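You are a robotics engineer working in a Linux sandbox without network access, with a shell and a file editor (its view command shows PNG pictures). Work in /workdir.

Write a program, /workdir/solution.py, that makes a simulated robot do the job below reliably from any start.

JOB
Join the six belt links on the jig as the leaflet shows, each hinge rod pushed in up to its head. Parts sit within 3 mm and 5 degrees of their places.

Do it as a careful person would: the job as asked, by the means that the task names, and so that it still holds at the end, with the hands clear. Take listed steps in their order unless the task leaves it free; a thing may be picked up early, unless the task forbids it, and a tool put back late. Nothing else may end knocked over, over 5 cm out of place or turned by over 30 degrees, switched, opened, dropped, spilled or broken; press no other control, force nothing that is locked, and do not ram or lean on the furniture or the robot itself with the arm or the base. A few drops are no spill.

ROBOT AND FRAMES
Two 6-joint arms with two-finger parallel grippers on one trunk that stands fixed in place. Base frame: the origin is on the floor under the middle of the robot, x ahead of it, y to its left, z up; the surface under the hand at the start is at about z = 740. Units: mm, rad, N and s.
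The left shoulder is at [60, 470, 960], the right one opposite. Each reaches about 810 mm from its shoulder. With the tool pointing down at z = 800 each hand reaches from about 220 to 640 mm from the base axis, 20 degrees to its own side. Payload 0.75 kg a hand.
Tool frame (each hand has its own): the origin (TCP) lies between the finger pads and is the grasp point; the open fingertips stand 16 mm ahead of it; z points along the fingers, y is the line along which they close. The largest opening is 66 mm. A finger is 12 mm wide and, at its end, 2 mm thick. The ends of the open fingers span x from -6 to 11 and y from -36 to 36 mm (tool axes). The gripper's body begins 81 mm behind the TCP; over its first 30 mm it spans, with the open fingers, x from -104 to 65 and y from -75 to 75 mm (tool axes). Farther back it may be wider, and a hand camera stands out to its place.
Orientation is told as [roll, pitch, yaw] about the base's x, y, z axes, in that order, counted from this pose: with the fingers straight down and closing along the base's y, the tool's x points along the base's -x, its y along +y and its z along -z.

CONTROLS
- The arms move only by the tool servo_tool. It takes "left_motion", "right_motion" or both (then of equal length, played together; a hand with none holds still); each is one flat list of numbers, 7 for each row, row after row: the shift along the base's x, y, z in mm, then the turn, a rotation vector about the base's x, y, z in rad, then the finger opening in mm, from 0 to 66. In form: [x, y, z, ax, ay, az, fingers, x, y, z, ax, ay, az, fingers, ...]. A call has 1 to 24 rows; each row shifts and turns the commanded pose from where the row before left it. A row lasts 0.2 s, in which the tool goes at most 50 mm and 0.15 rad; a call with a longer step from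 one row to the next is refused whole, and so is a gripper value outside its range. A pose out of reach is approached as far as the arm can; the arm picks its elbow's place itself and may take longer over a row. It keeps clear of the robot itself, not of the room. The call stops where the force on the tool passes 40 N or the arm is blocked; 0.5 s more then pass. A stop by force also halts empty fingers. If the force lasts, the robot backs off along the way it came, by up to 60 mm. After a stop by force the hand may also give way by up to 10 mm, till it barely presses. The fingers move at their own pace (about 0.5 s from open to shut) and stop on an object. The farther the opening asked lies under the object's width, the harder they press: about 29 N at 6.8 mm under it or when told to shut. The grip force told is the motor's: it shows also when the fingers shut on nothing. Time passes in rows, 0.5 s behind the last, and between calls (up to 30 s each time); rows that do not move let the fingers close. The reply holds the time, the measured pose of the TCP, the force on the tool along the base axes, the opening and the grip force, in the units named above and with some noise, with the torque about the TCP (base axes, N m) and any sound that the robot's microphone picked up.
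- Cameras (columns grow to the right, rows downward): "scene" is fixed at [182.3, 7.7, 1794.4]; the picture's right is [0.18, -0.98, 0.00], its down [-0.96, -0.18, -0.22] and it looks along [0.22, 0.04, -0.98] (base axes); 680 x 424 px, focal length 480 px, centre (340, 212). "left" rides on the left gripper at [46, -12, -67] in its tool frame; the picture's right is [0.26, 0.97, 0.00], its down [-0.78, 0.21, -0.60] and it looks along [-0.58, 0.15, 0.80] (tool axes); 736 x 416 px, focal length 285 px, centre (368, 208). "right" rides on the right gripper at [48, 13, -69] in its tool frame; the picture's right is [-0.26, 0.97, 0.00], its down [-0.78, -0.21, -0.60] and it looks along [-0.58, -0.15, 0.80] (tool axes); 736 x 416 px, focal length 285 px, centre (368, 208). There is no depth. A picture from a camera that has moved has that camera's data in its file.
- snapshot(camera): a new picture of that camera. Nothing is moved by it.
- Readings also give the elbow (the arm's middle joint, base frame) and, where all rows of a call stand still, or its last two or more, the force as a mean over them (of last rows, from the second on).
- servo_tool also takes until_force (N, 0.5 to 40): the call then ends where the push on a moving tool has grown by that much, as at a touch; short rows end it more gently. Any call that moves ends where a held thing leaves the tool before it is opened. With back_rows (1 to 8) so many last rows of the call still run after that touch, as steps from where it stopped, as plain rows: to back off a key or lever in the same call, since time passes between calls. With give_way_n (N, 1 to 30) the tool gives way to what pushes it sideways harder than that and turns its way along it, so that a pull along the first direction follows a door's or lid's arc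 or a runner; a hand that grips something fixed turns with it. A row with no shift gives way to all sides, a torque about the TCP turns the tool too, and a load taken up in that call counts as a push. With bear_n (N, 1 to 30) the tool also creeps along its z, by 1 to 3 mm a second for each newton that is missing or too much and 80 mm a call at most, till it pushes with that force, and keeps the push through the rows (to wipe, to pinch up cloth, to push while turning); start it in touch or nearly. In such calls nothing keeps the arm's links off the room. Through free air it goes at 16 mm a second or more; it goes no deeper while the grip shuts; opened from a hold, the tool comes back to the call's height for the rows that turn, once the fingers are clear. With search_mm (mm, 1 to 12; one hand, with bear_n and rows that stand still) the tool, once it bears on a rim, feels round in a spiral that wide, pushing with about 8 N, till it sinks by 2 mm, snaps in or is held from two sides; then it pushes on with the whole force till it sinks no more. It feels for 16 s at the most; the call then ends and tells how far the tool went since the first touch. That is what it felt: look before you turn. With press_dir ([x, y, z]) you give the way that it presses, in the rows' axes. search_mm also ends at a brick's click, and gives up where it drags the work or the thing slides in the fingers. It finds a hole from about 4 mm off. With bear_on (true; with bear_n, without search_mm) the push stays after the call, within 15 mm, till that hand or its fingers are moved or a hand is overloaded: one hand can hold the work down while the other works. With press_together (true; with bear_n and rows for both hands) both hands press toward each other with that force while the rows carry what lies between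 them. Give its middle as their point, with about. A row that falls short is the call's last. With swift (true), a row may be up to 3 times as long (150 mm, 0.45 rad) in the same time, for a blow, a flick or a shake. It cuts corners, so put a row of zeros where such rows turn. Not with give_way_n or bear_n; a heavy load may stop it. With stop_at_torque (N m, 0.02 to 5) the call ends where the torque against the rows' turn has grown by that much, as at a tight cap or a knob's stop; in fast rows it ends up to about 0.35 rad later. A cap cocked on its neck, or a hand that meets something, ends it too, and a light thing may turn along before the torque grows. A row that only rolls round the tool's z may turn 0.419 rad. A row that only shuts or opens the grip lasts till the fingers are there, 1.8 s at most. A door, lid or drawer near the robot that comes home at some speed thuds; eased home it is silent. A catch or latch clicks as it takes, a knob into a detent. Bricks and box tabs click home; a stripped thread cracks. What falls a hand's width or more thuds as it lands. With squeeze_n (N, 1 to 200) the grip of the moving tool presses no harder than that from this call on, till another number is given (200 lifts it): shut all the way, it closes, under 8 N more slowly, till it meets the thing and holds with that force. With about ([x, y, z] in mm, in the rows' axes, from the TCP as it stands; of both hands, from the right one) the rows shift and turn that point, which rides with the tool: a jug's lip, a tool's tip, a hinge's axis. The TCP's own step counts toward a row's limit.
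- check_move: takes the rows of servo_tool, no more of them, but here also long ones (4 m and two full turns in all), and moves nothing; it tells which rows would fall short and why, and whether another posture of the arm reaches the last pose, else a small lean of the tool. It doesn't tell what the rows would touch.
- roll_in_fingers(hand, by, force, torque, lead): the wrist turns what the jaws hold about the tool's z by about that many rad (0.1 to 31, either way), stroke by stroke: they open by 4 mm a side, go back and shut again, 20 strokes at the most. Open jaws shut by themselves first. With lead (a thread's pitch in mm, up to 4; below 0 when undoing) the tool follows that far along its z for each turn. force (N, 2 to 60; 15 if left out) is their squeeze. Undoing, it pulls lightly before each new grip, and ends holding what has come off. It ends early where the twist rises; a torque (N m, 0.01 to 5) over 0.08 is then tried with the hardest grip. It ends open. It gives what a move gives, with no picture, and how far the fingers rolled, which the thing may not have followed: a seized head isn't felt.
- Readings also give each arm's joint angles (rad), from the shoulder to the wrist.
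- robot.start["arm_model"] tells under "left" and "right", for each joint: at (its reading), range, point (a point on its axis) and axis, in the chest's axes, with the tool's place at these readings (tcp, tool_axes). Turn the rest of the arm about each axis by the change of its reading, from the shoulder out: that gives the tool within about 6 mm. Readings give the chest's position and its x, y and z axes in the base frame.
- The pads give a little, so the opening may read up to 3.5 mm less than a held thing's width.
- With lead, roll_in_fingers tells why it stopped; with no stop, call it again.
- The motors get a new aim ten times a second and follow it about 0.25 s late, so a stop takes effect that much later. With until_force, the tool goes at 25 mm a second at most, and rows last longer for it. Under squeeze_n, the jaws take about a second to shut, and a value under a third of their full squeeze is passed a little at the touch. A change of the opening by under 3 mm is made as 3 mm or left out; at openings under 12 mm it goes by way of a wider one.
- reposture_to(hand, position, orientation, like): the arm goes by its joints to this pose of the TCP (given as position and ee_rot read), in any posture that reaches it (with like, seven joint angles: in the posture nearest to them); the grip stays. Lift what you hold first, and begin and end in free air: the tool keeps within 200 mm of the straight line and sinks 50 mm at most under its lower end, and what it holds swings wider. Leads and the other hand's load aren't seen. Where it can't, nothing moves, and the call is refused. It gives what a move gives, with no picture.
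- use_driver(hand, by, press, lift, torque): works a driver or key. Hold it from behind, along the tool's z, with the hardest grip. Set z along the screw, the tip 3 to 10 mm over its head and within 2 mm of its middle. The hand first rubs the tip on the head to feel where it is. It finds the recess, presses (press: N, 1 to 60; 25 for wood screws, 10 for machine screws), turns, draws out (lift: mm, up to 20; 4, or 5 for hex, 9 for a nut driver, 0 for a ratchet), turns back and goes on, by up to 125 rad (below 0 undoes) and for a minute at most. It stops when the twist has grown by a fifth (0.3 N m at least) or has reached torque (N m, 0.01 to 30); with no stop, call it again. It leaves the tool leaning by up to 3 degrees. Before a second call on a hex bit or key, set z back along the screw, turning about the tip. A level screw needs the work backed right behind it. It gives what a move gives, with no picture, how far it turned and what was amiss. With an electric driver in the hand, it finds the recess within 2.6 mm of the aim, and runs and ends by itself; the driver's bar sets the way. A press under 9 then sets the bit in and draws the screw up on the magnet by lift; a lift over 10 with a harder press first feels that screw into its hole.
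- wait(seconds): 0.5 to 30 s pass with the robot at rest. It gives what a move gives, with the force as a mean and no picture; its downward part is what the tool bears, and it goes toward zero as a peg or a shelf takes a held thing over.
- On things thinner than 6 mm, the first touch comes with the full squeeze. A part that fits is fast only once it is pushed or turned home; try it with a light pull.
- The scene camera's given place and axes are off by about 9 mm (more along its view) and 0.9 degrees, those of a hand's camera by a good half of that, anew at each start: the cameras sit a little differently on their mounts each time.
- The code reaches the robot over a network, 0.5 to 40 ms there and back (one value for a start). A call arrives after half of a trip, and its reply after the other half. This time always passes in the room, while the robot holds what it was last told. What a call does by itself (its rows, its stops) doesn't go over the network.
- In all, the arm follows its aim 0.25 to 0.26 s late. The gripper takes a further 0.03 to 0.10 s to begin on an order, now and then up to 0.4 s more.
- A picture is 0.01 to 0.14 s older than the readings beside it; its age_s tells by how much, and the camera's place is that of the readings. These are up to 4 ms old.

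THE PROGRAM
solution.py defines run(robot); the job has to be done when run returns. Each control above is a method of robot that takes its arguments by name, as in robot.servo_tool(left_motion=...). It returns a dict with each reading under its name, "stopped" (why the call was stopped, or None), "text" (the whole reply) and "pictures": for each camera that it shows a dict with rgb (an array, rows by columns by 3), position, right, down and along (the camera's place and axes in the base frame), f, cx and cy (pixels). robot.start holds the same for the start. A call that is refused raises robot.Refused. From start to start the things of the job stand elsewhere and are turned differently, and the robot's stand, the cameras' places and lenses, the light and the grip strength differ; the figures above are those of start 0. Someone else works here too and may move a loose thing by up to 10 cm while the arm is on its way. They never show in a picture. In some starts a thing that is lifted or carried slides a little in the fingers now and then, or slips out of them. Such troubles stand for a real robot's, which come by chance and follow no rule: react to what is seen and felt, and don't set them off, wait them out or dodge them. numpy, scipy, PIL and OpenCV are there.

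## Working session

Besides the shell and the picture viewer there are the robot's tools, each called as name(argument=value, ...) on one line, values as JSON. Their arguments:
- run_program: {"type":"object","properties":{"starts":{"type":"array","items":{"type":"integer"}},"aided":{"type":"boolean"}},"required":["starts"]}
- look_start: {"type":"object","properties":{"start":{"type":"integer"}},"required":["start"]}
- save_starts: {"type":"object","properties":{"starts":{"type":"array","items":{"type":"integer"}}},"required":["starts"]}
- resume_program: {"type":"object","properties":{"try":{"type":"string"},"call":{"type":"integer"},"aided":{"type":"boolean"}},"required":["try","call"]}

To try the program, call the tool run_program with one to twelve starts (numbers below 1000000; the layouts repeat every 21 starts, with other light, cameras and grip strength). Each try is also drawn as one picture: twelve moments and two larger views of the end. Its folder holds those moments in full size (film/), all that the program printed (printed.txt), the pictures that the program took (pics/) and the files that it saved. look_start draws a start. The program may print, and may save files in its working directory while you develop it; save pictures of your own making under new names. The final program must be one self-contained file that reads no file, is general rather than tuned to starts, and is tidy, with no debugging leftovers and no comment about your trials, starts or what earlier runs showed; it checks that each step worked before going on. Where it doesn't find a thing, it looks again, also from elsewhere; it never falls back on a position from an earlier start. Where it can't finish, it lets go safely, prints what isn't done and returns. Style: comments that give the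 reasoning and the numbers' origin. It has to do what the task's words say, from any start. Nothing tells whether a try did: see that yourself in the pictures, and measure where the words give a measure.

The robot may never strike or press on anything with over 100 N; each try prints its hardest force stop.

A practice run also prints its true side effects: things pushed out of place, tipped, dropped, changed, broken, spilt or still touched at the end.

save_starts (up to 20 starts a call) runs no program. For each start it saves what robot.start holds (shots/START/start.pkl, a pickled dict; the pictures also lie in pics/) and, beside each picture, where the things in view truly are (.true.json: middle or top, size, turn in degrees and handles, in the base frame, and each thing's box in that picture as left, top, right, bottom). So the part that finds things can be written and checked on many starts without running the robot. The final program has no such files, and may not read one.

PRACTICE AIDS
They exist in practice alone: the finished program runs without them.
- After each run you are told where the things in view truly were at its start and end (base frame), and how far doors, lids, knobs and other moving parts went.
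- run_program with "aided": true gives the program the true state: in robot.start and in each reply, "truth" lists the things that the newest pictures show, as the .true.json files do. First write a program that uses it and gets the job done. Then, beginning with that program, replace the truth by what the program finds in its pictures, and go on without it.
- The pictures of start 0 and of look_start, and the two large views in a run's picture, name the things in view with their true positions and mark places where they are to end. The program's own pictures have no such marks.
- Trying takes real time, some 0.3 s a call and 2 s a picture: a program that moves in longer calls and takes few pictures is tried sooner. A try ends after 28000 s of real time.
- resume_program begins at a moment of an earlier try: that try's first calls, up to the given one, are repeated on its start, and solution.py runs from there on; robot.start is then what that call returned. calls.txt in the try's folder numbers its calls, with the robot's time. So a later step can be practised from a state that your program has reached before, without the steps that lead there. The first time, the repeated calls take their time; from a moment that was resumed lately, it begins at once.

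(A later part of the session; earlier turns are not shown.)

View /workdir/my/a.png

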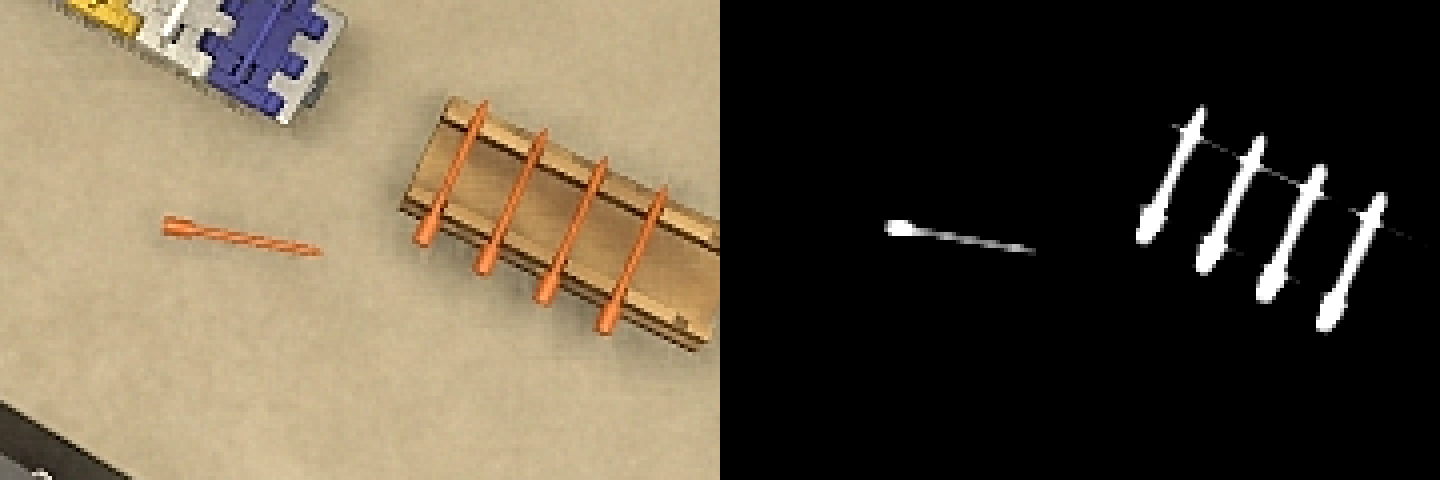

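View /workdir/my/b.png

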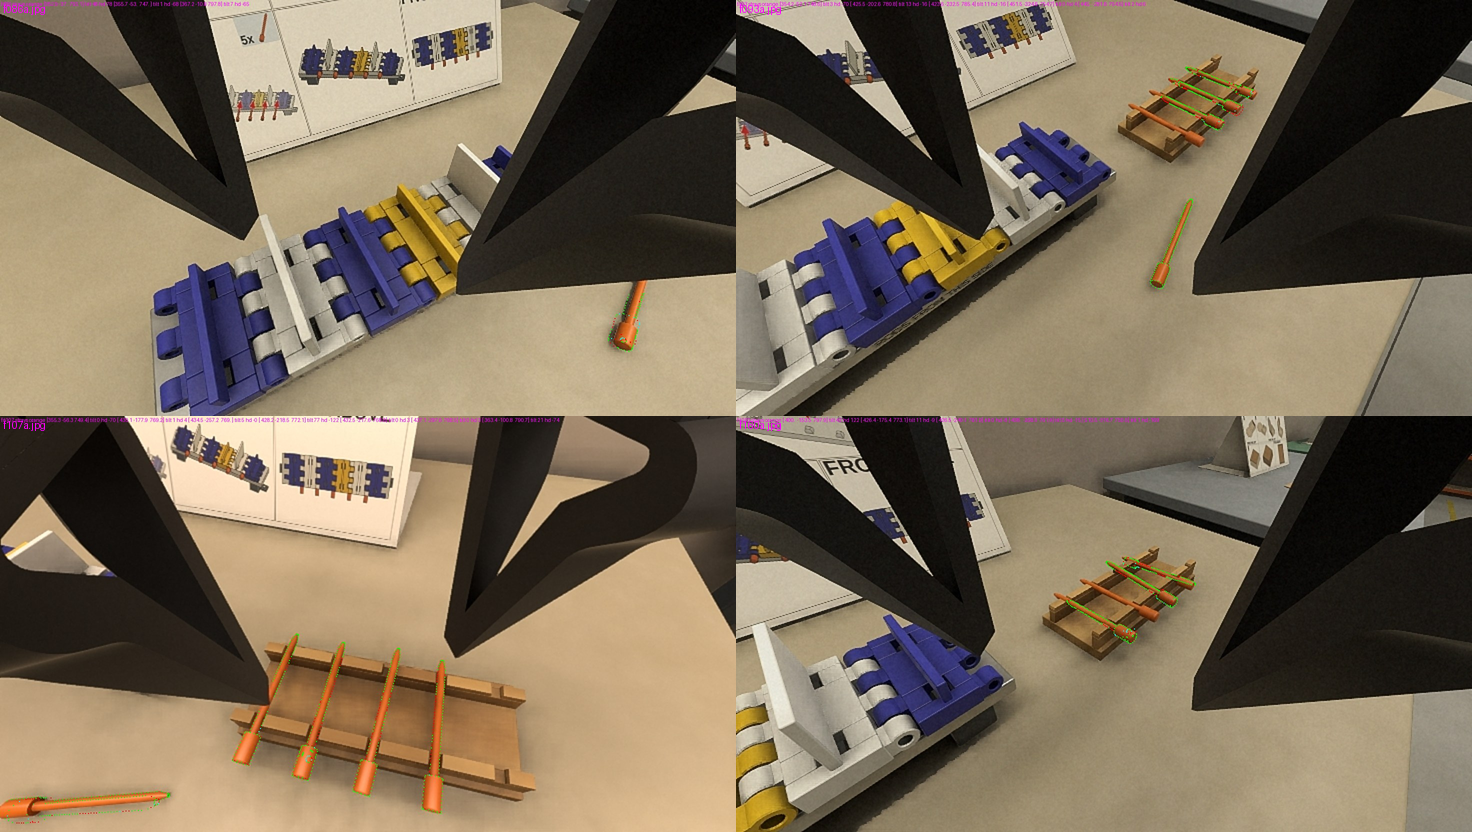

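```bash
cd /workdir && wc -l src/*.py && cat src/00_header.py src/10_base.py src/20_shapes.py
```

```text
    13 src/00_header.py
    91 src/10_base.py
   287 src/20_shapes.py
   254 src/30_view.py
   152 src/40_scene.py
   231 src/50_arm.py
   282 src/60_room.py
   265 src/70_plan.py
    75 src/75_rodplan.py
   160 src/80_links.py
   161 src/85_rods.py
    54 src/90_search.py
    88 src/95_run.py
  2113 total
"""Sets six belt links on their jig and joins them with five hinge rods.

The scene camera gives a rough map of the table before every move. All fine work is done by the
hands' cameras: measured shapes of the jig, the links and the rods are fitted to the edges in
their pictures, which also shows by how much the arms' readings are off.

A link is taken by its rib, measured in the fingers, lowered onto its teeth and looked at again.
A rod is taken by its head, lined up with its hinge under both hands' cameras, pushed in, and
seen to be home. A part that no arm can take all the way goes by a free spot on the table.
When a step fails, the hands are emptied, lost parts are looked for, and the move is planned anew.

Poses are 4 x 4 matrices; lengths are in mm and angles in rad.
"""
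import itertools

import cv2
import numpy as np
from scipy.optimize import least_squares
from scipy.spatial import ConvexHull
from scipy.spatial.transform import Rotation

HANDS = ("left", "right")
UP = np.array([0.0, 0.0, 1.0])
TABLE = 740.0                   # height of the work surface, from the task


class Mishap(Exception):
    """A step went wrong; the things have to be looked at anew."""


# ---------------------------------------------------------------- poses

def rot(axis, angle):
    c, s = np.cos(angle), np.sin(angle)
    i, j = {"x": (1, 2), "y": (2, 0), "z": (0, 1)}[axis]
    R = np.eye(3)
    R[i, i], R[i, j], R[j, i], R[j, j] = c, -s, s, c
    return R


def pose(p=(0, 0, 0), R=None):
    T = np.eye(4)
    T[:3, 3] = p
    if R is not None:
        T[:3, :3] = R
    return T


def inv(T):
    return pose(-T[:3, :3].T @ T[:3, 3], T[:3, :3].T)


def apply(T, points):
    return np.asarray(points, float) @ T[:3, :3].T + T[:3, 3]


def twist(x):
    """The pose of a shift x[:3] and a rotation vector x[3:]."""
    return pose(x[:3], Rotation.from_rotvec(x[3:]).as_matrix())


def step(A, B):
    """Shift and rotation vector, both in the outer frame, that lead from pose A to B."""
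    turn = Rotation.from_matrix(B[:3, :3] @ A[:3, :3].T).as_rotvec()
    return np.r_[B[:3, 3] - A[:3, 3], turn]


def offset(A, B):
    """Pose B as a shift and a rotation vector in the axes of A."""
    return step(np.eye(4), inv(A) @ B)


def shifted(T, by):
    return pose(by) @ T


def nudged(T, by):
    """The pose after a step as step() gives it."""
    return pose(T[:3, 3] + by[:3], Rotation.from_rotvec(by[3:]).as_matrix() @ T[:3, :3])


def between(A, B, count):
    """So many poses on the straight way from A to B, the last of them B."""
    return [nudged(A, step(A, B) * k / count) for k in range(1, count + 1)]


def wrap(angle):
    return (angle + np.pi) % (2 * np.pi) - np.pi


def norm(v):
    return float(np.linalg.norm(v))


def heading(T):
    """Direction of a part's long (y) axis over the table."""
    return np.arctan2(T[1, 1], T[0, 1])


def flat(x, y, z, direction):
    """A level pose whose y axis points in this direction."""
    return pose((x, y, z), rot("z", direction - np.pi / 2))


# ---------------------------------------------------------------- shapes

def box(x, y, z):
    """The corners of a box with these ranges."""
    return np.array(list(itertools.product(x, y, z)), float)


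def convex(corners):
    """A solid as its faces' planes, and the middle and radius of a ball around it."""
    corners = np.array(corners, float)
    planes = np.unique(ConvexHull(corners).equations.round(6), axis=0)
    middle = corners.mean(0)
    return planes, middle, np.linalg.norm(corners - middle, axis=1).max()


def wire(corners, gap):
    """Points along the twelve edges of a solid whose corners are listed like a box's."""
    pairs = [(corners[i], corners[i + bit]) for i in range(8) for bit in (1, 2, 4) if not i & bit]
    points = [np.linspace(a, b, int(norm(b - a) / gap) + 2) for a, b in pairs]
    return np.unique(np.concatenate(points).round(3), axis=0)


class Shape:
    """A part as the cameras see it: points on its edges, and solids that hide things."""

    def __init__(self, colour=None, middle=(0, 0, 0)):
        self.colour, self.middle = colour, middle
        self.edges = np.zeros((0, 4, 3))    # point, tangent, normals of the two faces
        self.rounds = []                    # cones along y, whose outline depends on the view
        self.solids = []
        self.bulk = []                      # a few coarser solids, to keep clear of
        self.skin = np.zeros((0, 3))        # points on these, for when the part is carried

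    def solid(self, corners):
        self.solids.append(convex(corners))

    def keep_off(self, x, y, z):
        self.bulk.append(convex(box(x, y, z)))
        self.skin = np.r_[self.skin, wire(box(x, y, z), 10)]

    def line(self, a, b, n1, n2, gap=2.5):
        a, b = np.array(a, float), np.array(b, float)
        count = max(1, round(norm(b - a) / gap))
        rows = [(a + (b - a) * (k + 0.5) / count, (b - a) / norm(b - a), n1, n2)
                for k in range(count)]
        self.edges = np.concatenate([self.edges, rows])

    def block(self, x, y, low, z0, z1, top=None, foot=True, gap=2.5):
        """An upright block of half sizes low, tapering to the half sizes top."""
        top = top or low
        signs = ((-1, -1), (1, -1), (1, 1), (-1, 1))
        lo = np.array([(x + a * low[0], y + b * low[1], z0) for a, b in signs], float)
        hi = np.array([(x + a * top[0], y + b * top[1], z1) for a, b in signs], float)
        sides = np.cross(np.roll(lo, -1, 0) - lo, hi - lo)
        for i in range(4):
            self.line(hi[i - 1], hi[i], sides[i - 1], (0, 0, 1), gap)
            self.line(lo[i], hi[i], sides[i - 1], sides[i], gap)
            if foot:
                self.line(lo[i - 1], lo[i], sides[i - 1], (0, 0, -1), gap)
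        self.solid(np.r_[lo, hi])

    def ring(self, x, y, z, radius, face, bore=False):
        """A circle round the y direction on an end face that looks along face * y."""
        rows = []
        for a in (np.arange(14) + 0.5) * 2 * np.pi / 14:
            out, end = np.array([np.cos(a), 0, np.sin(a)]), (0, face, 0)
            rows.append(((x, y, z) + radius * out, (-out[2], 0, out[0]), end, end if bore else out))
        self.edges = np.concatenate([self.edges, rows])

    def cone(self, x, z, y0, y1, r0, r1):
        self.rounds.append((x, z, y0, y1, r0, r1))
        self.solid([(x + r * np.cos(a), y, z + r * np.sin(a))
                    for y, r in ((y0, r0), (y1, r1)) for a in np.arange(10) * np.pi / 5])

    def outline(self, eye):
        """Points and tangents of the edges that face an eye (given in the part's frame)."""
        facing = (np.einsum("nkj,nj->nk", self.edges[:, 2:], eye - self.edges[:, 0]) > 0).any(1)
        points, tangents = [self.edges[facing, 0]], [self.edges[facing, 1]]
        for x, z, y0, y1, r0, r1 in self.rounds:
            slope = (r1 - r0) / (y1 - y0)
            cosine = (r0 + slope * (eye[1] - y0)) / max(np.hypot(eye[0] - x, eye[2] - z), 1e-6)
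            if abs(cosine) >= 1:
                continue
            y = np.arange(y0 + 1, y1, 2.0)
            r = r0 + slope * (y - y0)
            for side in (-1, 1):
                a = np.arctan2(eye[2] - z, eye[0] - x) + side * np.arccos(cosine)
                points.append(np.c_[x + r * np.cos(a), y, z + r * np.sin(a)])
                tangents.append(np.tile((slope * np.cos(a), 1, slope * np.sin(a)), (len(y), 1)))
        return np.concatenate(points), np.concatenate(tangents)

    def hides(self, eye, points):
        """Which points lie behind this part for the eye (all in the part's frame)."""
        hidden = np.zeros(len(points), bool)
        rays = points - eye
        units = rays / np.linalg.norm(rays, axis=1)[:, None]
        for planes, middle, radius in self.solids:
            to = middle - eye
            near = np.flatnonzero(~hidden & (to @ to - (units @ to) ** 2 < radius ** 2))
            if len(near):
                # The solid is taken 0.2 mm small, so that it doesn't hide its own edges.
                rate = rays[near] @ planes[:, :3].T
                cut = -(planes[:, :3] @ eye + planes[:, 3] + 0.2) / np.where(rate == 0, 1e-9, rate)
                enters = np.where(rate < 0, cut, 0).max(1)
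                hidden[near] = enters < np.minimum(np.where(rate >= 0, cut, 1).min(1), 1)
        return hidden


class Thing:
    """A shape at a pose; it unpacks like the pairs that Fit and clearance take."""

    def __init__(self, shape, T, askew=False):
        self.shape, self.T = shape, T
        self.askew = askew                  # it lies tilted, or on top of something

    def __iter__(self):
        return iter((self.shape, self.T))

    @property
    def middle(self):
        return apply(self.T, self.shape.middle)

    def is_at(self, other, within=30.0):
        return self.shape is other.shape and norm((self.middle - other.middle)[:2]) < within


# All sizes of parts were measured by fitting these shapes to close pictures of them.
# Links and jig: x runs along the belt, y along the hinges away from the robot, z up.
PITCH = 50.0                    # from hinge to hinge
HINGE_Z = 7.0                   # hinge axis over a link's underside
BODY_Z = 14.0                   # a link's body; its rib stands on it
HALF_WIDTH = 42.0               # from a link's middle to its end faces
RIB_TOP = {"blue": 29.0, "yellow": 29.0, "white": 50.0}
JIG_Z = TABLE + 45.0            # top of the jig's plate
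TOOTH_Z = 9.0
HEAD, HEAD_RADIUS, SHAFT = 18.0, 5.5, 83.0
ROD_Z = TABLE + 29.0            # axis of a rod that lies in the rest
# The leaflet, from left to right: its steps 2 to 4 set these down, step 5 adds the rods.
BELT = ("blue", "white", "blue", "yellow", "white", "blue")


def link_shape(colour):
    """Three knuckles a side, staggered so that the link is the same after half a turn."""
    s = Shape(colour, (0, 0, HINGE_Z))
    s.block(0, 0, (16.9, HALF_WIDTH), 0, BODY_Z)
    s.block(0, 0, (2.2, 40), BODY_Z, RIB_TOP[colour])
    for side, y in itertools.product((-1, 1), (-35.4, -7.1, 21.2)):
        x, y = side * PITCH / 2, side * y
        s.cone(x, HINGE_Z, y - 6.1, y + 6.1, 7.1, 7.1)
        s.solid(box((side * 16, x), (y - 6.1, y + 6.1), (0.7, 13.3)))
        for face in (-1, 1):
            s.ring(x, y + 6.1 * face, HINGE_Z, 7.1, face)
            s.ring(x, y + 6.1 * face, HINGE_Z, 3.9, face, bore=True)
            s.line((side * 17, y + 6.1 * face, 13.3), (side * 22, y + 6.1 * face, 13.3),
                   (0, 0, 1), (0, face, 0))
    s.keep_off((-32, 32), (-HALF_WIDTH, HALF_WIDTH), (0, BODY_Z))
    s.keep_off((-2.2, 2.2), (-40, 40), (BODY_Z, RIB_TOP[colour]))
    return s


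def jig_shape():
    """A plate on two legs, with a pair of tapered teeth for each link."""
    s = Shape()
    s.block(0, 0, (164, 39), -11.8, 0, gap=3)
    for k, y in itertools.product(range(6), (-26, 26)):
        s.block((k - 2.5) * PITCH, y, (5.6, 6.6), 0, 5, gap=4)
        s.block((k - 2.5) * PITCH, y, (5.6, 6.6), 5, TOOTH_Z, (3.6, 4.6), foot=False, gap=4)
    for x in (-140, 140):
        s.solid(box((x - 12, x + 12), (-20, 20), (-45, -12)))
        s.keep_off((x - 12, x + 12), (-20, 20), (-45, -12))
        s.keep_off((x, x * 1.22), (-12, 12), (-45, -38))        # the leg's foot
    s.keep_off((-164, 164), (-39, 39), (-12, 0))
    s.keep_off((-131, 131), (-32, 32), (0, TOOTH_Z))
    return s


def rod_shape():
    """Its origin is at the head's shoulder, and y runs to the point."""
    s = Shape("orange", (0, (SHAFT - HEAD) / 2, 0))
    s.cone(0, 0, -HEAD + 0.4, 0, 5.4, 5.4)
    s.cone(0, 0, 0, SHAFT - 6.5, 2.75, 2.75)
    s.cone(0, 0, SHAFT - 6.5, SHAFT, 2.75, 1.1)
    s.ring(0, -HEAD + 0.4, 0, 5.3, -1)
    s.ring(0, 0, 0, 5.3, 1)
    s.ring(0, SHAFT, 0, 1.1, 1)
    s.keep_off((-HEAD_RADIUS, HEAD_RADIUS), (-HEAD, 0), (-HEAD_RADIUS, HEAD_RADIUS))
    s.keep_off((-2.7, 2.7), (0, SHAFT), (-2.7, 2.7))
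    return s


END_FOR_END = pose((0, SHAFT - HEAD, 0), rot("z", np.pi))


def lying(x, y, direction):
    """A rod on the table: it rests on its head's shoulder and on the end of its shaft."""
    return flat(x, y, TABLE + HEAD_RADIUS, direction) @ pose(R=rot("x", -2.75 / 76.5))


def leaflet_shape():
    """An A3 sheet that leans back on a prop; the origin is the middle of its lower edge."""
    s = Shape()
    corners = [(-210, 0, 1), (210, 0, 1), (210, 140, 263), (-210, 140, 263)]
    for k in range(4):
        s.line(corners[k - 1], corners[k], (0, -1, 0.5), (0, -1, 0.5), 8)
    s.solid(corners + [(-210, 193, 0), (210, 193, 0)])
    s.bulk.append(convex(corners + [(-210, 193, 0), (210, 193, 0)]))
    return s


def rest_shape():
    """The rods' rest, as an obstacle only: two rails on a board."""
    s = Shape()
    s.keep_off((-100, 100), (-32, -20), (0, 31))
    s.keep_off((-100, 100), (20, 32), (0, 31))
    s.keep_off((-100, 100), (-40, 40), (0, 12))
    return s


# A finger in the tool frame, with y counted outward from half the opening: a wedge, and the
# round root behind it. Triangulated from the hand cameras' pictures at two openings.
FINGER_TIP = np.array([4.7, 0.0, 16.0])
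FINGER_WEDGE = np.array([(9.6, 0, 16), (-0.3, 0, 16), (9.6, 1.7, 16), (-0.3, 1.7, 16),
                         (19.3, 5.7, -35.5), (-19.1, 5.2, -35.5),
                         (19.7, 24.8, -35.5), (-19.1, 24.8, -35.5)])
FINGER_ROOT = np.array([(x, y, z) for x, z in ((19, -35), (26, -43), (27, -52), (21, -59),
                                               (11, -81), (-30, -81), (-19, -35))
                        for y in (-0.11 * (z - 16), 28)])


def finger_shape(side, grow=0.0):
    """The finger on this side of the tool's y; grow widens it as a thing that hides others."""
    s = Shape()
    for corners in (FINGER_WEDGE, FINGER_ROOT):
        spread = [c + grow * np.array(d) for c in corners
                  for d in itertools.product((-1, 1), repeat=3)]
        s.solid(np.array(spread) * (1, side, 1))
    w = FINGER_WEDGE * (1, side, 1)
    front, back, inner, outer = (1, 0, 0.18), (-1, 0, 0.2), (0, -side, -0.1), (0, side, 0.45)
    s.line(w[0], w[1], inner, inner, 1.0)
    s.line(w[1], w[5], inner, back, 1.5)
    s.line(w[0], w[4], inner, front, 1.5)
    s.line(w[2], w[6], outer, front, 1.5)
    s.bulk = s.solids
    return s


LINKS = {colour: link_shape(colour) for colour in RIB_TOP}
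JIG, ROD, LEAFLET, REST = jig_shape(), rod_shape(), leaflet_shape(), rest_shape()
PARTS = [*LINKS.values(), ROD]
FINGERS = {side: finger_shape(side) for side in (-1, 1)}
FINGER_SHADES = {side: finger_shape(side, grow=1.2) for side in (-1, 1)}


def fingers(tool, width, shapes=FINGER_SHADES):
    return [(shapes[side], tool @ pose((0, side * width / 2, 0))) for side in (-1, 1)]


# The rest of a gripper, as the other hand's camera shows it: the fingers' rail, the motors,
# the box on the far side, and the camera (on its place for either hand).
GRIPPER_BOXES = [box((-24, 24), (-75, 75), (-100, -66)), box((-35, 35), (-35, 35), (-230, -100)),
                 box((-110, -25), (-25, 25), (-137, -92)), box((24, 65), (-24, 24), (-92, -70))]
GRIPPER = Shape()
GRIPPER.solids = GRIPPER.bulk = [convex(corners) for corners in GRIPPER_BOXES]
# The beam that carries the arms, in the base frame: there check_move begins to refuse.
BEAM = Shape()
BEAM.keep_off((0, 168), (-800, 800), (TABLE, 830))
BODY_SKIN = np.concatenate([wire(corners, 14) for corners in GRIPPER_BOXES])
FINGER_SKIN = np.r_[wire(FINGER_WEDGE, 6), wire(box((-27, 26), (5, 28), (-66, -42)), 12)]


def finger_skin(width):
    finger = FINGER_SKIN + (0, width / 2, 0)
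    return np.r_[finger, finger * (1, -1, 1)]


def clearance(points, parts, enough=40.0):
    """How far the points stay from these parts, at least; more than enough isn't told."""
    least = enough
    for shape, T in parts:
        local = (points - T[:3, 3]) @ T[:3, :3]
        for planes, middle, radius in shape.bulk:
            near = local[((local - middle) ** 2).sum(1) < (radius + enough) ** 2]
            if len(near):
                least = min(least, (near @ planes[:, :3].T + planes[:, 3]).max(1).min())
    return least
```

```bash
cd /workdir && cat src/30_view.py
```

```text
# ---------------------------------------------------------------- pictures

# A grid over all of the table that the arms can reach.
CELL = 2.0
PLAN = np.dstack(np.meshgrid(np.arange(100, 950, CELL), np.arange(-800, 800, CELL), indexing="ij"))


class View:
    """A picture, the place of its camera, and what is known to stand in the way."""

    def __init__(self, picture, camera=None, screens=()):
        self.rgb = picture["rgb"].astype(np.float32)
        self.f = picture["f"]
        self.centre = np.array([picture["cx"], picture["cy"]]) - 0.5    # pixel middles
        self.size = np.array(self.rgb.shape[1::-1])
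        self.camera = told_camera(picture) if camera is None else camera
        self.screens = list(screens)
        self.smooth = cv2.GaussianBlur(self.rgb, (0, 0), 0.6)
        # Most of a picture is even, so the median slope is the grain; an edge has to top it.
        slope = np.linalg.norm(self.smooth[:, 2:] - self.smooth[:, :-2], axis=2)
        self.faint = max(3.0, 1.2 * float(np.median(slope)))
        self.cache = {}

    def follow(self, motion):
        """Moves the camera, with what rides along with it, to where it has turned out to be."""
        self.camera = motion @ self.camera
        self.screens = [part if isinstance(part, Thing) else (part[0], motion @ part[1])
                        for part in self.screens]

    def project(self, points):
        """Pixels and depths of points in the world."""
        local = apply(inv(self.camera), points)
        depth = local[..., 2]
        return self.centre + self.f * local[..., :2] / np.maximum(depth, 1)[..., None], depth

    def ground(self, pixel, z):
        """Where the ray of a pixel meets the height z."""
        ray = self.camera[:3, :3] @ np.r_[(np.asarray(pixel) - self.centre) / self.f, 1]
        return self.camera[:3, 3] + ray * (z - self.camera[2, 3]) / ray[2]

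    def inside(self, points, border=3):
        uv, depth = self.project(points)
        return (depth > 15) & ((uv > border) & (uv < self.size - 1 - border)).all(-1)

    def clear(self, points, others=()):
        """Which points are in the picture with nothing in front of them."""
        seen = self.inside(points)
        for shape, T in self.screens + list(others):
            back = inv(T)
            seen[seen] = ~shape.hides(apply(back, self.camera[:3, 3]), apply(back, points[seen]))
        return seen

    def outline(self, parts):
        """The edge points of these (shape, pose) pairs that show, and their tangents."""
        points, tangents = [], []
        for shape, T in parts:
            p, t = shape.outline(apply(inv(T), self.camera[:3, 3]))
            points.append(apply(T, p))
            tangents.append(t @ T[:3, :3].T)
        points, tangents = np.concatenate(points), np.concatenate(tangents)
        seen = self.clear(points, parts)
        return points[seen], tangents[seen]

    def normals(self, points, tangents):
        along = self.project(points + 0.1 * tangents)[0] - self.project(points)[0]
        along /= np.linalg.norm(along, axis=1)[:, None] + 1e-9
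        return np.c_[-along[:, 1], along[:, 0]]

    def paint(self, colour):
        """From 0 to 1, how much each pixel looks like this colour of plastic."""
        if colour not in self.cache:
            r, g, b = np.log(cv2.GaussianBlur(self.rgb, (0, 0), 0.8) + 8).transpose(2, 0, 1)
            lit = np.maximum(r, np.maximum(g, b)) > np.log(36)
            # Colour ratios are taken against the table's, which fills most of any picture, so
            # that the camera's colour cast drops out.
            bright = g > np.percentile(g, 55)
            red, blue = r - g - np.median((r - g)[bright]), b - g - np.median((b - g)[bright])
            # Measured (red, blue): blue links (-0.1, 0.7), yellow (0.1, -0.6), rods (0.4, -0.3),
            # wood (0.15, -0.25), and white plastic, steel and paper (-0.05, 0.1).
            light = (g - np.median(g[bright]) + 0.45) / 0.2
            level = np.minimum.reduce({
                "blue": [(blue - 0.35) / 0.2],
                "yellow": [(-blue - 0.33) / 0.15, (0.28 - red) / 0.08],
                "orange": [(red - 0.24) / 0.12],
                "wood": [(red - 0.04) / 0.05, (blue + 0.5) / 0.1],
                "white": [(blue - 0.03) / 0.04, (0.33 - blue) / 0.1, light],
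                "table": [(0.07 - np.hypot(red, blue)) / 0.02, light]}[colour])
            self.cache[colour] = (np.clip(level, 0, 1) * lit).astype(np.float32)
        return self.cache[colour]

    def share_of(self, colour, points):
        """How much of this colour the picture shows at these points."""
        u, v = np.clip(self.project(points)[0].round(), 0, self.size - 1).astype(int).T
        return self.paint(colour)[v, u].mean()

    def from_above(self, image, z):
        """An image of this view laid out on the grid PLAN at the height z."""
        uv = self.project(np.dstack([PLAN, np.full(PLAN.shape[:2], z)]))[0].astype(np.float32)
        return cv2.remap(image, uv[..., 0], uv[..., 1], cv2.INTER_LINEAR)

    def lure(self, blur, colour):
        """For each of 8 directions, how much of an edge (and of the colour) is near a pixel."""
        if "edges" not in self.cache:
            gx, gy = (cv2.Sobel(self.smooth, -1, *d) / 4 for d in ((1, 0), (0, 1)))
            xx, xy, yy = (gx * gx).sum(2), (gx * gy).sum(2), (gy * gy).sum(2)
            power = np.sqrt(xx + yy)
            level = power ** 2 / (power ** 2 + (3 * self.faint) ** 2)
            double = np.arctan2(2 * xy, xx - yy)
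            maps = np.array([level * np.maximum(np.cos(double - k * np.pi / 4), 0) ** 3
                             for k in range(8)], np.float32)
            self.cache["edges"] = maps - 0.5 * maps.mean(0)     # clutter is no edge
        if (blur, colour) not in self.cache:
            # Blurring thins a line out; the gain gives it back its height.
            maps = np.array([cv2.GaussianBlur(m, (0, 0), blur) for m in self.cache["edges"]])
            maps = np.tanh(maps * (0.6 + 0.6 * blur))
            if colour:
                maps += 0.5 * cv2.GaussianBlur(self.paint(colour), (0, 0), blur)
            self.cache[blur, colour] = maps
        return self.cache[blur, colour]

    def nearest_edges(self, uv, normals, reach):
        """Distance along each normal to the likeliest edge, and that edge's strength."""
        s = np.arange(-reach - 1, reach + 1.01, 0.5)
        profile = 0
        for k in (-1, 0, 1):
            start = uv + k * normals[:, ::-1] * (1, -1)
            at = (start[:, None] + s[:, None] * normals[:, None]).astype(np.float32)
            profile = profile + cv2.remap(self.smooth, at[..., 0], at[..., 1], cv2.INTER_LINEAR,
                                          borderMode=cv2.BORDER_REPLICATE) / 3
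        slope, s = np.linalg.norm(profile[:, 2:] - profile[:, :-2], axis=2), s[1:-1]
        middle = slope[:, 1:-1]
        peaks = (middle >= slope[:, 2:]) & (middle > slope[:, :-2])
        merit = peaks * np.sqrt(middle) * np.exp(-0.5 * (s[1:-1] / (0.6 * reach)) ** 2)
        rows, best = np.arange(len(uv)), merit.argmax(1) + 1
        a, b, c = (slope[rows, best + k] for k in (-1, 0, 1))
        found = merit.max(1) > 0
        fine = np.where(found, 0.25 * (a - c) / np.minimum(a - 2 * b + c, -1e-6), 0)
        return s[best] + fine, b * found


def told_camera(picture):
    axes = np.array([picture["right"], picture["down"], picture["along"]], float).T
    return pose(picture["position"], Rotation.from_matrix(axes).as_matrix())


class Fit:
    """Moves a rigid group of parts till its edges lie on those of one or more pictures.

    The group is expected where parts puts it, give or take sigma (mm and rad, along and
    about the axes of the pose pivot). Afterwards move is the motion found, score the share of
    its edge points that met an edge, count their number, and spread the remaining doubt.
    """

    def __init__(self, views, parts, pivot, sigma, search=0):
        self.views, self.parts, self.pivot = views, parts, pivot
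        self.sigma = np.array(sigma, float)
        self.move, self.score, self.count = np.eye(4), 0.0, 0
        self.spread = np.diag(self.sigma ** 2)
        seen = self.outlines(np.zeros(6))
        if sum(len(p) for p, _ in seen) < 12:
            return
        starts = [np.zeros(6)] + (self.search(seen[0], search) if search else [])
        tried = [self.refine(x, seen, (6, 4, 3, 2) if k == 0 else (3, 3, 2))
                 for k, x in enumerate(starts)]
        x = max(tried, key=lambda t: t[1] - 0.004 * norm(t[0] / self.sigma) ** 2)[0]
        seen = self.outlines(x)
        self.count = sum(len(p) for p, _ in seen)
        if self.count >= 12:
            x, self.score, self.spread = self.refine(x, seen, (2, 2, 1.5))
            self.move = self.motion(x)

    def motion(self, x):
        return self.pivot @ twist(x) @ inv(self.pivot)

    def outlines(self, x):
        """What shows of the group when moved by x, given in its expected place."""
        M = self.motion(x)
        seen = [view.outline([(s, M @ T) for s, T in self.parts]) for view in self.views]
        return [(apply(inv(M), p), t @ M[:3, :3]) for p, t in seen]

    def slopes(self, view, points, x):
        """Pixels of the points, and how they change with each element of x."""
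        uv = view.project(apply(self.motion(x), points))[0]
        steps = np.diag([1e-2] * 3 + [1e-4] * 3)
        return uv, np.stack([(view.project(apply(self.motion(x + d), points))[0] - uv) / d.sum()
                             for d in steps], axis=2)

    def refine(self, x, seen, reaches):
        prior = np.diag(self.sigma ** -2.0)
        for reach in reaches:
            rows, gaps, strengths, plays = [], [], [], []
            M = self.motion(x)
            for view, (points, tangents) in zip(self.views, seen):
                if len(points):
                    uv, J = self.slopes(view, points, x)
                    normals = view.normals(apply(M, points), tangents @ M[:3, :3].T)
                    gap, strength = view.nearest_edges(uv, normals, reach)
                    rows.append(np.einsum("ni,nij->nj", normals, J))
                    gaps.append(gap)
                    strengths.append(strength / view.faint)
                    # An edge is found to 0.6 pixels, and the shapes are right to 0.2 mm.
                    plays.append(np.hypot(0.6, 0.2 * view.f / view.project(apply(M, points))[1]))
            J, gap, strength, play = map(np.concatenate, (rows, gaps, strengths, plays))
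            trust = np.clip((strength - 0.5) / 3, 0, 1)
            dx = np.zeros(6)
            for _ in range(5):      # least squares that give way to outliers
                weight = trust / (1 + ((gap - J @ dx) / (0.25 * reach)) ** 2)
                normal = (J.T * weight) @ J + prior
                dx = np.linalg.solve(normal, (J.T * weight) @ gap - prior @ x)
            x = x + dx
        met = np.clip(strength / 2, 0, 1) * np.exp(-0.5 * ((gap - J @ dx) / play) ** 2)
        return x, float(met.mean()), np.linalg.inv(normal)

    def search(self, seen, rounds):
        """Starts for refine: random poses, bred on ever sharper maps of the first picture."""
        view, rng = self.views[0], np.random.default_rng(0)
        if len(seen[0]) < 12:
            return []
        some = rng.permutation(len(seen[0]))[:220]
        points, tangents = seen[0][some], seen[1][some]
        normals = view.normals(points, tangents)
        turn = np.round(np.arctan2(normals[:, 1], normals[:, 0]) * 8 / np.pi).astype(int) % 8
        J = np.einsum("ni,nij->nj", normals, self.slopes(view, points, np.zeros(6))[1])
        local = apply(inv(self.pivot), points).astype(np.float32)
        to_camera = inv(view.camera) @ self.pivot
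        colours = {shape.colour for shape, _ in self.parts}
        colour = colours.pop() if len(colours) == 1 else None

        def merit(X, blur):
            R = to_camera[:3, :3] @ Rotation.from_rotvec(X[:, 3:]).as_matrix()
            c = R.astype(np.float32) @ local.T
            c += apply(to_camera, X[:, :3]).astype(np.float32)[:, :, None]
            scale = np.float32(view.f) / np.maximum(c[:, 2], 1)
            u, v = ((c[:, k] * scale + np.float32(view.centre[k] + 0.5)).astype(np.int32)
                    for k in (0, 1))
            within = (u >= 0) & (u < view.size[0]) & (v >= 0) & (v < view.size[1])
            hits = view.lure(blur, colour)[turn, v * within, u * within]
            return (np.where(within, hits, 0.15).mean(1)
                    - 0.004 * ((X / self.sigma) ** 2).sum(1))

        starts = []
        for _ in range(rounds):
            X = rng.normal(size=(2000, 6)) * self.sigma
            for blur in (5.0, 5.0, 2.5, 2.5, 2.5, 1.2, 1.2):
                best = X[np.argsort(-merit(X, blur))[:50]]
                # Offspring differ by about the blur in the picture, whichever way they move.
                spread = np.linalg.inv(J.T @ J / len(J) * 4 / blur ** 2
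                                       + np.diag(4 / self.sigma ** 2))
                noise = rng.normal(size=(750, 6)) @ np.linalg.cholesky(spread).T
                X = np.r_[best, np.repeat(best, 15, 0) + noise]
            starts.append(X[np.argmax(merit(X, 1.2))])
        return starts
```

```bash
cd /workdir && cat src/40_scene.py
```

```text
# ---------------------------------------------------------------- the table from above

# Outlines as rectangles (x, y, half sizes), for a first rough search.
LINK_PRINT = [(0, 0, 17, 42)] + [(s * 24, s * y, 8, 6) for s in (-1, 1) for y in (-35, -7, 21)]
ROD_PRINT = [(0, -41.5, 5.5, 9), (0, 8, 2.75, 41)]


def matches(plan, rectangles, directions, count, apart, border=8, unknown=None):
    """Best places (score, x, y, direction) of an outline in a map: filled, and empty around."""
    half = int((max(np.hypot(abs(x) + a, abs(y) + b) for x, y, a, b in rectangles) + border) / CELL)
    cells = np.dstack(np.mgrid[-half:half + 1, -half:half + 1]) * CELL
    if unknown is not None:
        plan = np.where(unknown, 0.3, plan).astype(np.float32)
    scores = []
    for direction in directions:
        local = cells @ rot("z", direction - np.pi / 2)[:2, :2]
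        outside = np.min([(np.abs(local - r[:2]) - r[2:]).max(2) for r in rectangles], axis=0)
        core = np.clip(0.5 - outside / CELL, 0, 1)
        rim = (outside > CELL / 2) & (outside < border)
        scores.append(cv2.filter2D(plan, -1, core / core.sum() - rim / rim.sum()))
    best, which, found = np.max(scores, axis=0), np.argmax(scores, axis=0), []
    for _ in range(count):
        at = np.unravel_index(best.argmax(), best.shape)
        found.append((best[at], *PLAN[at], directions[which[at]]))
        best[np.linalg.norm(PLAN - PLAN[at], axis=2) < apart] = -1
    return found


def settle(view, shape, T, sigma=(4, 4, 1e-3, 1e-6, 1e-6, 0.08), search=0):
    """A level part's pose, made exact on the picture's edges, and the fit."""
    fit = Fit([view], [(shape, T)], T, sigma, search)
    return fit.move @ T, fit


def covered(view, parts):
    """The picture's pixels that these parts fill, a little widened."""
    mask = np.zeros(view.rgb.shape[:2], np.uint8)
    for shape, T in parts:
        uv, depth = view.project(apply(T, shape.edges[:, 0]))
        if (depth > 15).any():
            cv2.fillConvexPoly(mask, cv2.convexHull(uv[depth > 15].round().astype(np.int32)), 1)
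    return cv2.dilate(mask, np.ones((3, 3)))


def find_jig(view):
    """The jig's front faces the robot, so only turns of up to 30 degrees are tried."""
    plan = view.from_above(view.paint("white"), JIG_Z)
    rough = matches(plan, [(0, 0, 164, 39)], np.radians(np.arange(-30, 31, 3)), 3, 100)
    fits = [settle(view, JIG, flat(x, y, JIG_Z, a), (6, 6, 1e-3, 1e-6, 1e-6, 0.03), 1)
            for score, x, y, a in rough if score > 0.3]
    T, fit = max(fits, key=lambda f: f[1].score, default=(None, None))
    return T if fit and fit.score > 0.4 else None


def find_leaflet(view, jig):
    """Its lower edge is where a long band of paper begins behind the jig."""
    paper = np.maximum(view.paint("white"), view.paint("blue")) * (1 - covered(view, [(JIG, jig)]))
    plan = view.from_above(paper.astype(np.float32), TABLE)
    plan[PLAN[..., 0] < jig[0, 3]] = 0
    best = (0.4, None)
    cells = np.dstack(np.mgrid[-130:131, -130:131]) * CELL
    for direction in np.radians(np.arange(-30, 31, 3)):
        x, y = np.moveaxis(cells @ rot("z", direction - np.pi / 2)[:2, :2], 2, 0)
        core = (np.abs(x) < 210) & (y > 0) & (y < 24)
        front = (np.abs(x) < 210) & (y < 0) & (y > -24)
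        ends = (np.abs(x) > 216) & (np.abs(x) < 250) & (y > 0) & (y < 24)
        score = cv2.filter2D(plan, -1, core / core.sum() - front / front.sum()
                             - 0.3 * ends / ends.sum())
        if score.max() > best[0]:
            at = np.unravel_index(score.argmax(), score.shape)
            best = (score[at], flat(*PLAN[at], TABLE, direction))
    return best[1]


def find_table(view, jig):
    """For each cell of PLAN, how far it lies inside the table's edges."""
    bare = (view.from_above(view.paint("table"), TABLE) > 0.5).astype(np.uint8)
    labels = cv2.connectedComponents(cv2.morphologyEx(bare, cv2.MORPH_OPEN, np.ones((7, 7))))[1]
    around = labels[(np.linalg.norm(PLAN - jig[:2, 3], axis=2) < 220) & (labels > 0)]
    top = np.zeros_like(bare)
    if len(around):
        cells = cv2.findNonZero((labels == np.bincount(around).argmax()).astype(np.uint8))
        cv2.fillConvexPoly(top, cv2.convexHull(cells), 1)
    return cv2.distanceTransform(np.pad(top, 1), cv2.DIST_L2, 5)[1:-1, 1:-1] * CELL


def find_rest(view):
    """The wooden rest, or None."""
    plan = view.from_above(view.paint("wood"), TABLE + 15)
    score, x, y, a = matches(plan, [(0, 0, 100, 40)], np.radians(np.arange(0, 180, 6)), 1, 0, 20)[0]
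    return flat(x, y, TABLE, a) if score > 0.35 else None


def find_links(view, colour, known):
    """Links of one colour that stand on the table, the likeliest first."""
    z = TABLE + 11
    rough = matches(view.from_above(view.paint(colour), z), LINK_PRINT,
                    np.radians(np.arange(0, 180, 7.5)), 7, 55, unknown=view.from_above(known, z))
    fits = [settle(view, LINKS[colour], flat(x, y, TABLE, a)) + (score,)
            for score, x, y, a in rough if score > 0.3]
    # Real links score 0.6 to 0.9 on their edges, streaks on the floor under 0.4.
    fits.sort(key=lambda f: -f[1].score - f[2])
    return [T for T, fit, _ in fits if fit.score > 0.47]


def find_rods(view, z, known):
    """Rods that lie level at this height."""
    plan = view.from_above(view.paint("orange"), z)
    # Each rod also matches when shifted along itself, so many more places are taken than five.
    rough = matches(plan, ROD_PRINT, np.radians(np.arange(0, 360, 4)), 60, 12,
                    unknown=view.from_above(known, z))
    # A blurred rod matches nearly as well end for end; in doubt its head is toward the robot.
    rough.sort(key=lambda m: -m[0] - 0.02 * np.cos(m[3]))
    rods = []
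    for score, x, y, a in rough:
        again = any((np.abs(apply(inv(T), (x, y, z)) - ROD.middle)[:2] < (12, 70)).all()
                    for T in rods)
        if score > 0.45 and not again:
            T = flat(x, y, z, a) @ inv(pose(ROD.middle))
            T, fit = settle(view, ROD, T, (2, 4, 1e-3, 1e-6, 1e-6, 0.04))
            if fit.score > 0.45:
                rods.append(T)
    return rods


def find_strays(view, shape, guesses, known):
    """Parts of one shape in a close picture, tilted or on top of things, the likeliest first."""
    rod = shape is ROD
    starts = list(guesses)
    for z in (TABLE + 15, JIG_Z + 15):
        rough = matches(view.from_above(view.paint(shape.colour), z),
                        ROD_PRINT if rod else LINK_PRINT,
                        np.radians(np.arange(0, 360 if rod else 180, 7.5)), 6, 35 if rod else 55,
                        unknown=view.from_above(known, z))
        starts += [flat(x, y, z, a) @ inv(pose(shape.middle)) for score, x, y, a in rough
                   if score > 0.3]
    found = []
    for T in starts + [T @ END_FOR_END for T in starts if rod]:
        for share in (1, 0.3):
            sigma = share * np.array((8, 8, 15, 0.25, 1e-6 if rod else 0.25, 0.12))
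            fit = Fit([view], [(shape, T)], T @ pose(shape.middle), sigma, search=3)
            T = fit.move @ T
        # Most of it has to show, in its colour, and it can't be sunk into the table.
        showing = fit.count / len(shape.outline(apply(inv(T), view.camera[:3, 3]))[0])
        spine = [(0, y, 0) for y in range(-15, 75, 5)] if rod else box((-9, 9), (-30, 30), (14,))
        if (fit.score > 0.6 and showing > 0.4 and view.share_of(shape.colour, apply(T, spine)) > 0.3
                and apply(T, shape.skin)[:, 2].min() > TABLE - 12):
            found.append(((fit.score - 0.5) * showing, Thing(shape, T)))
    things = [thing for _, thing in sorted(found, key=lambda f: -f[0])]
    return [t for k, t in enumerate(things) if not any(t.is_at(other) for other in things[:k])]
```

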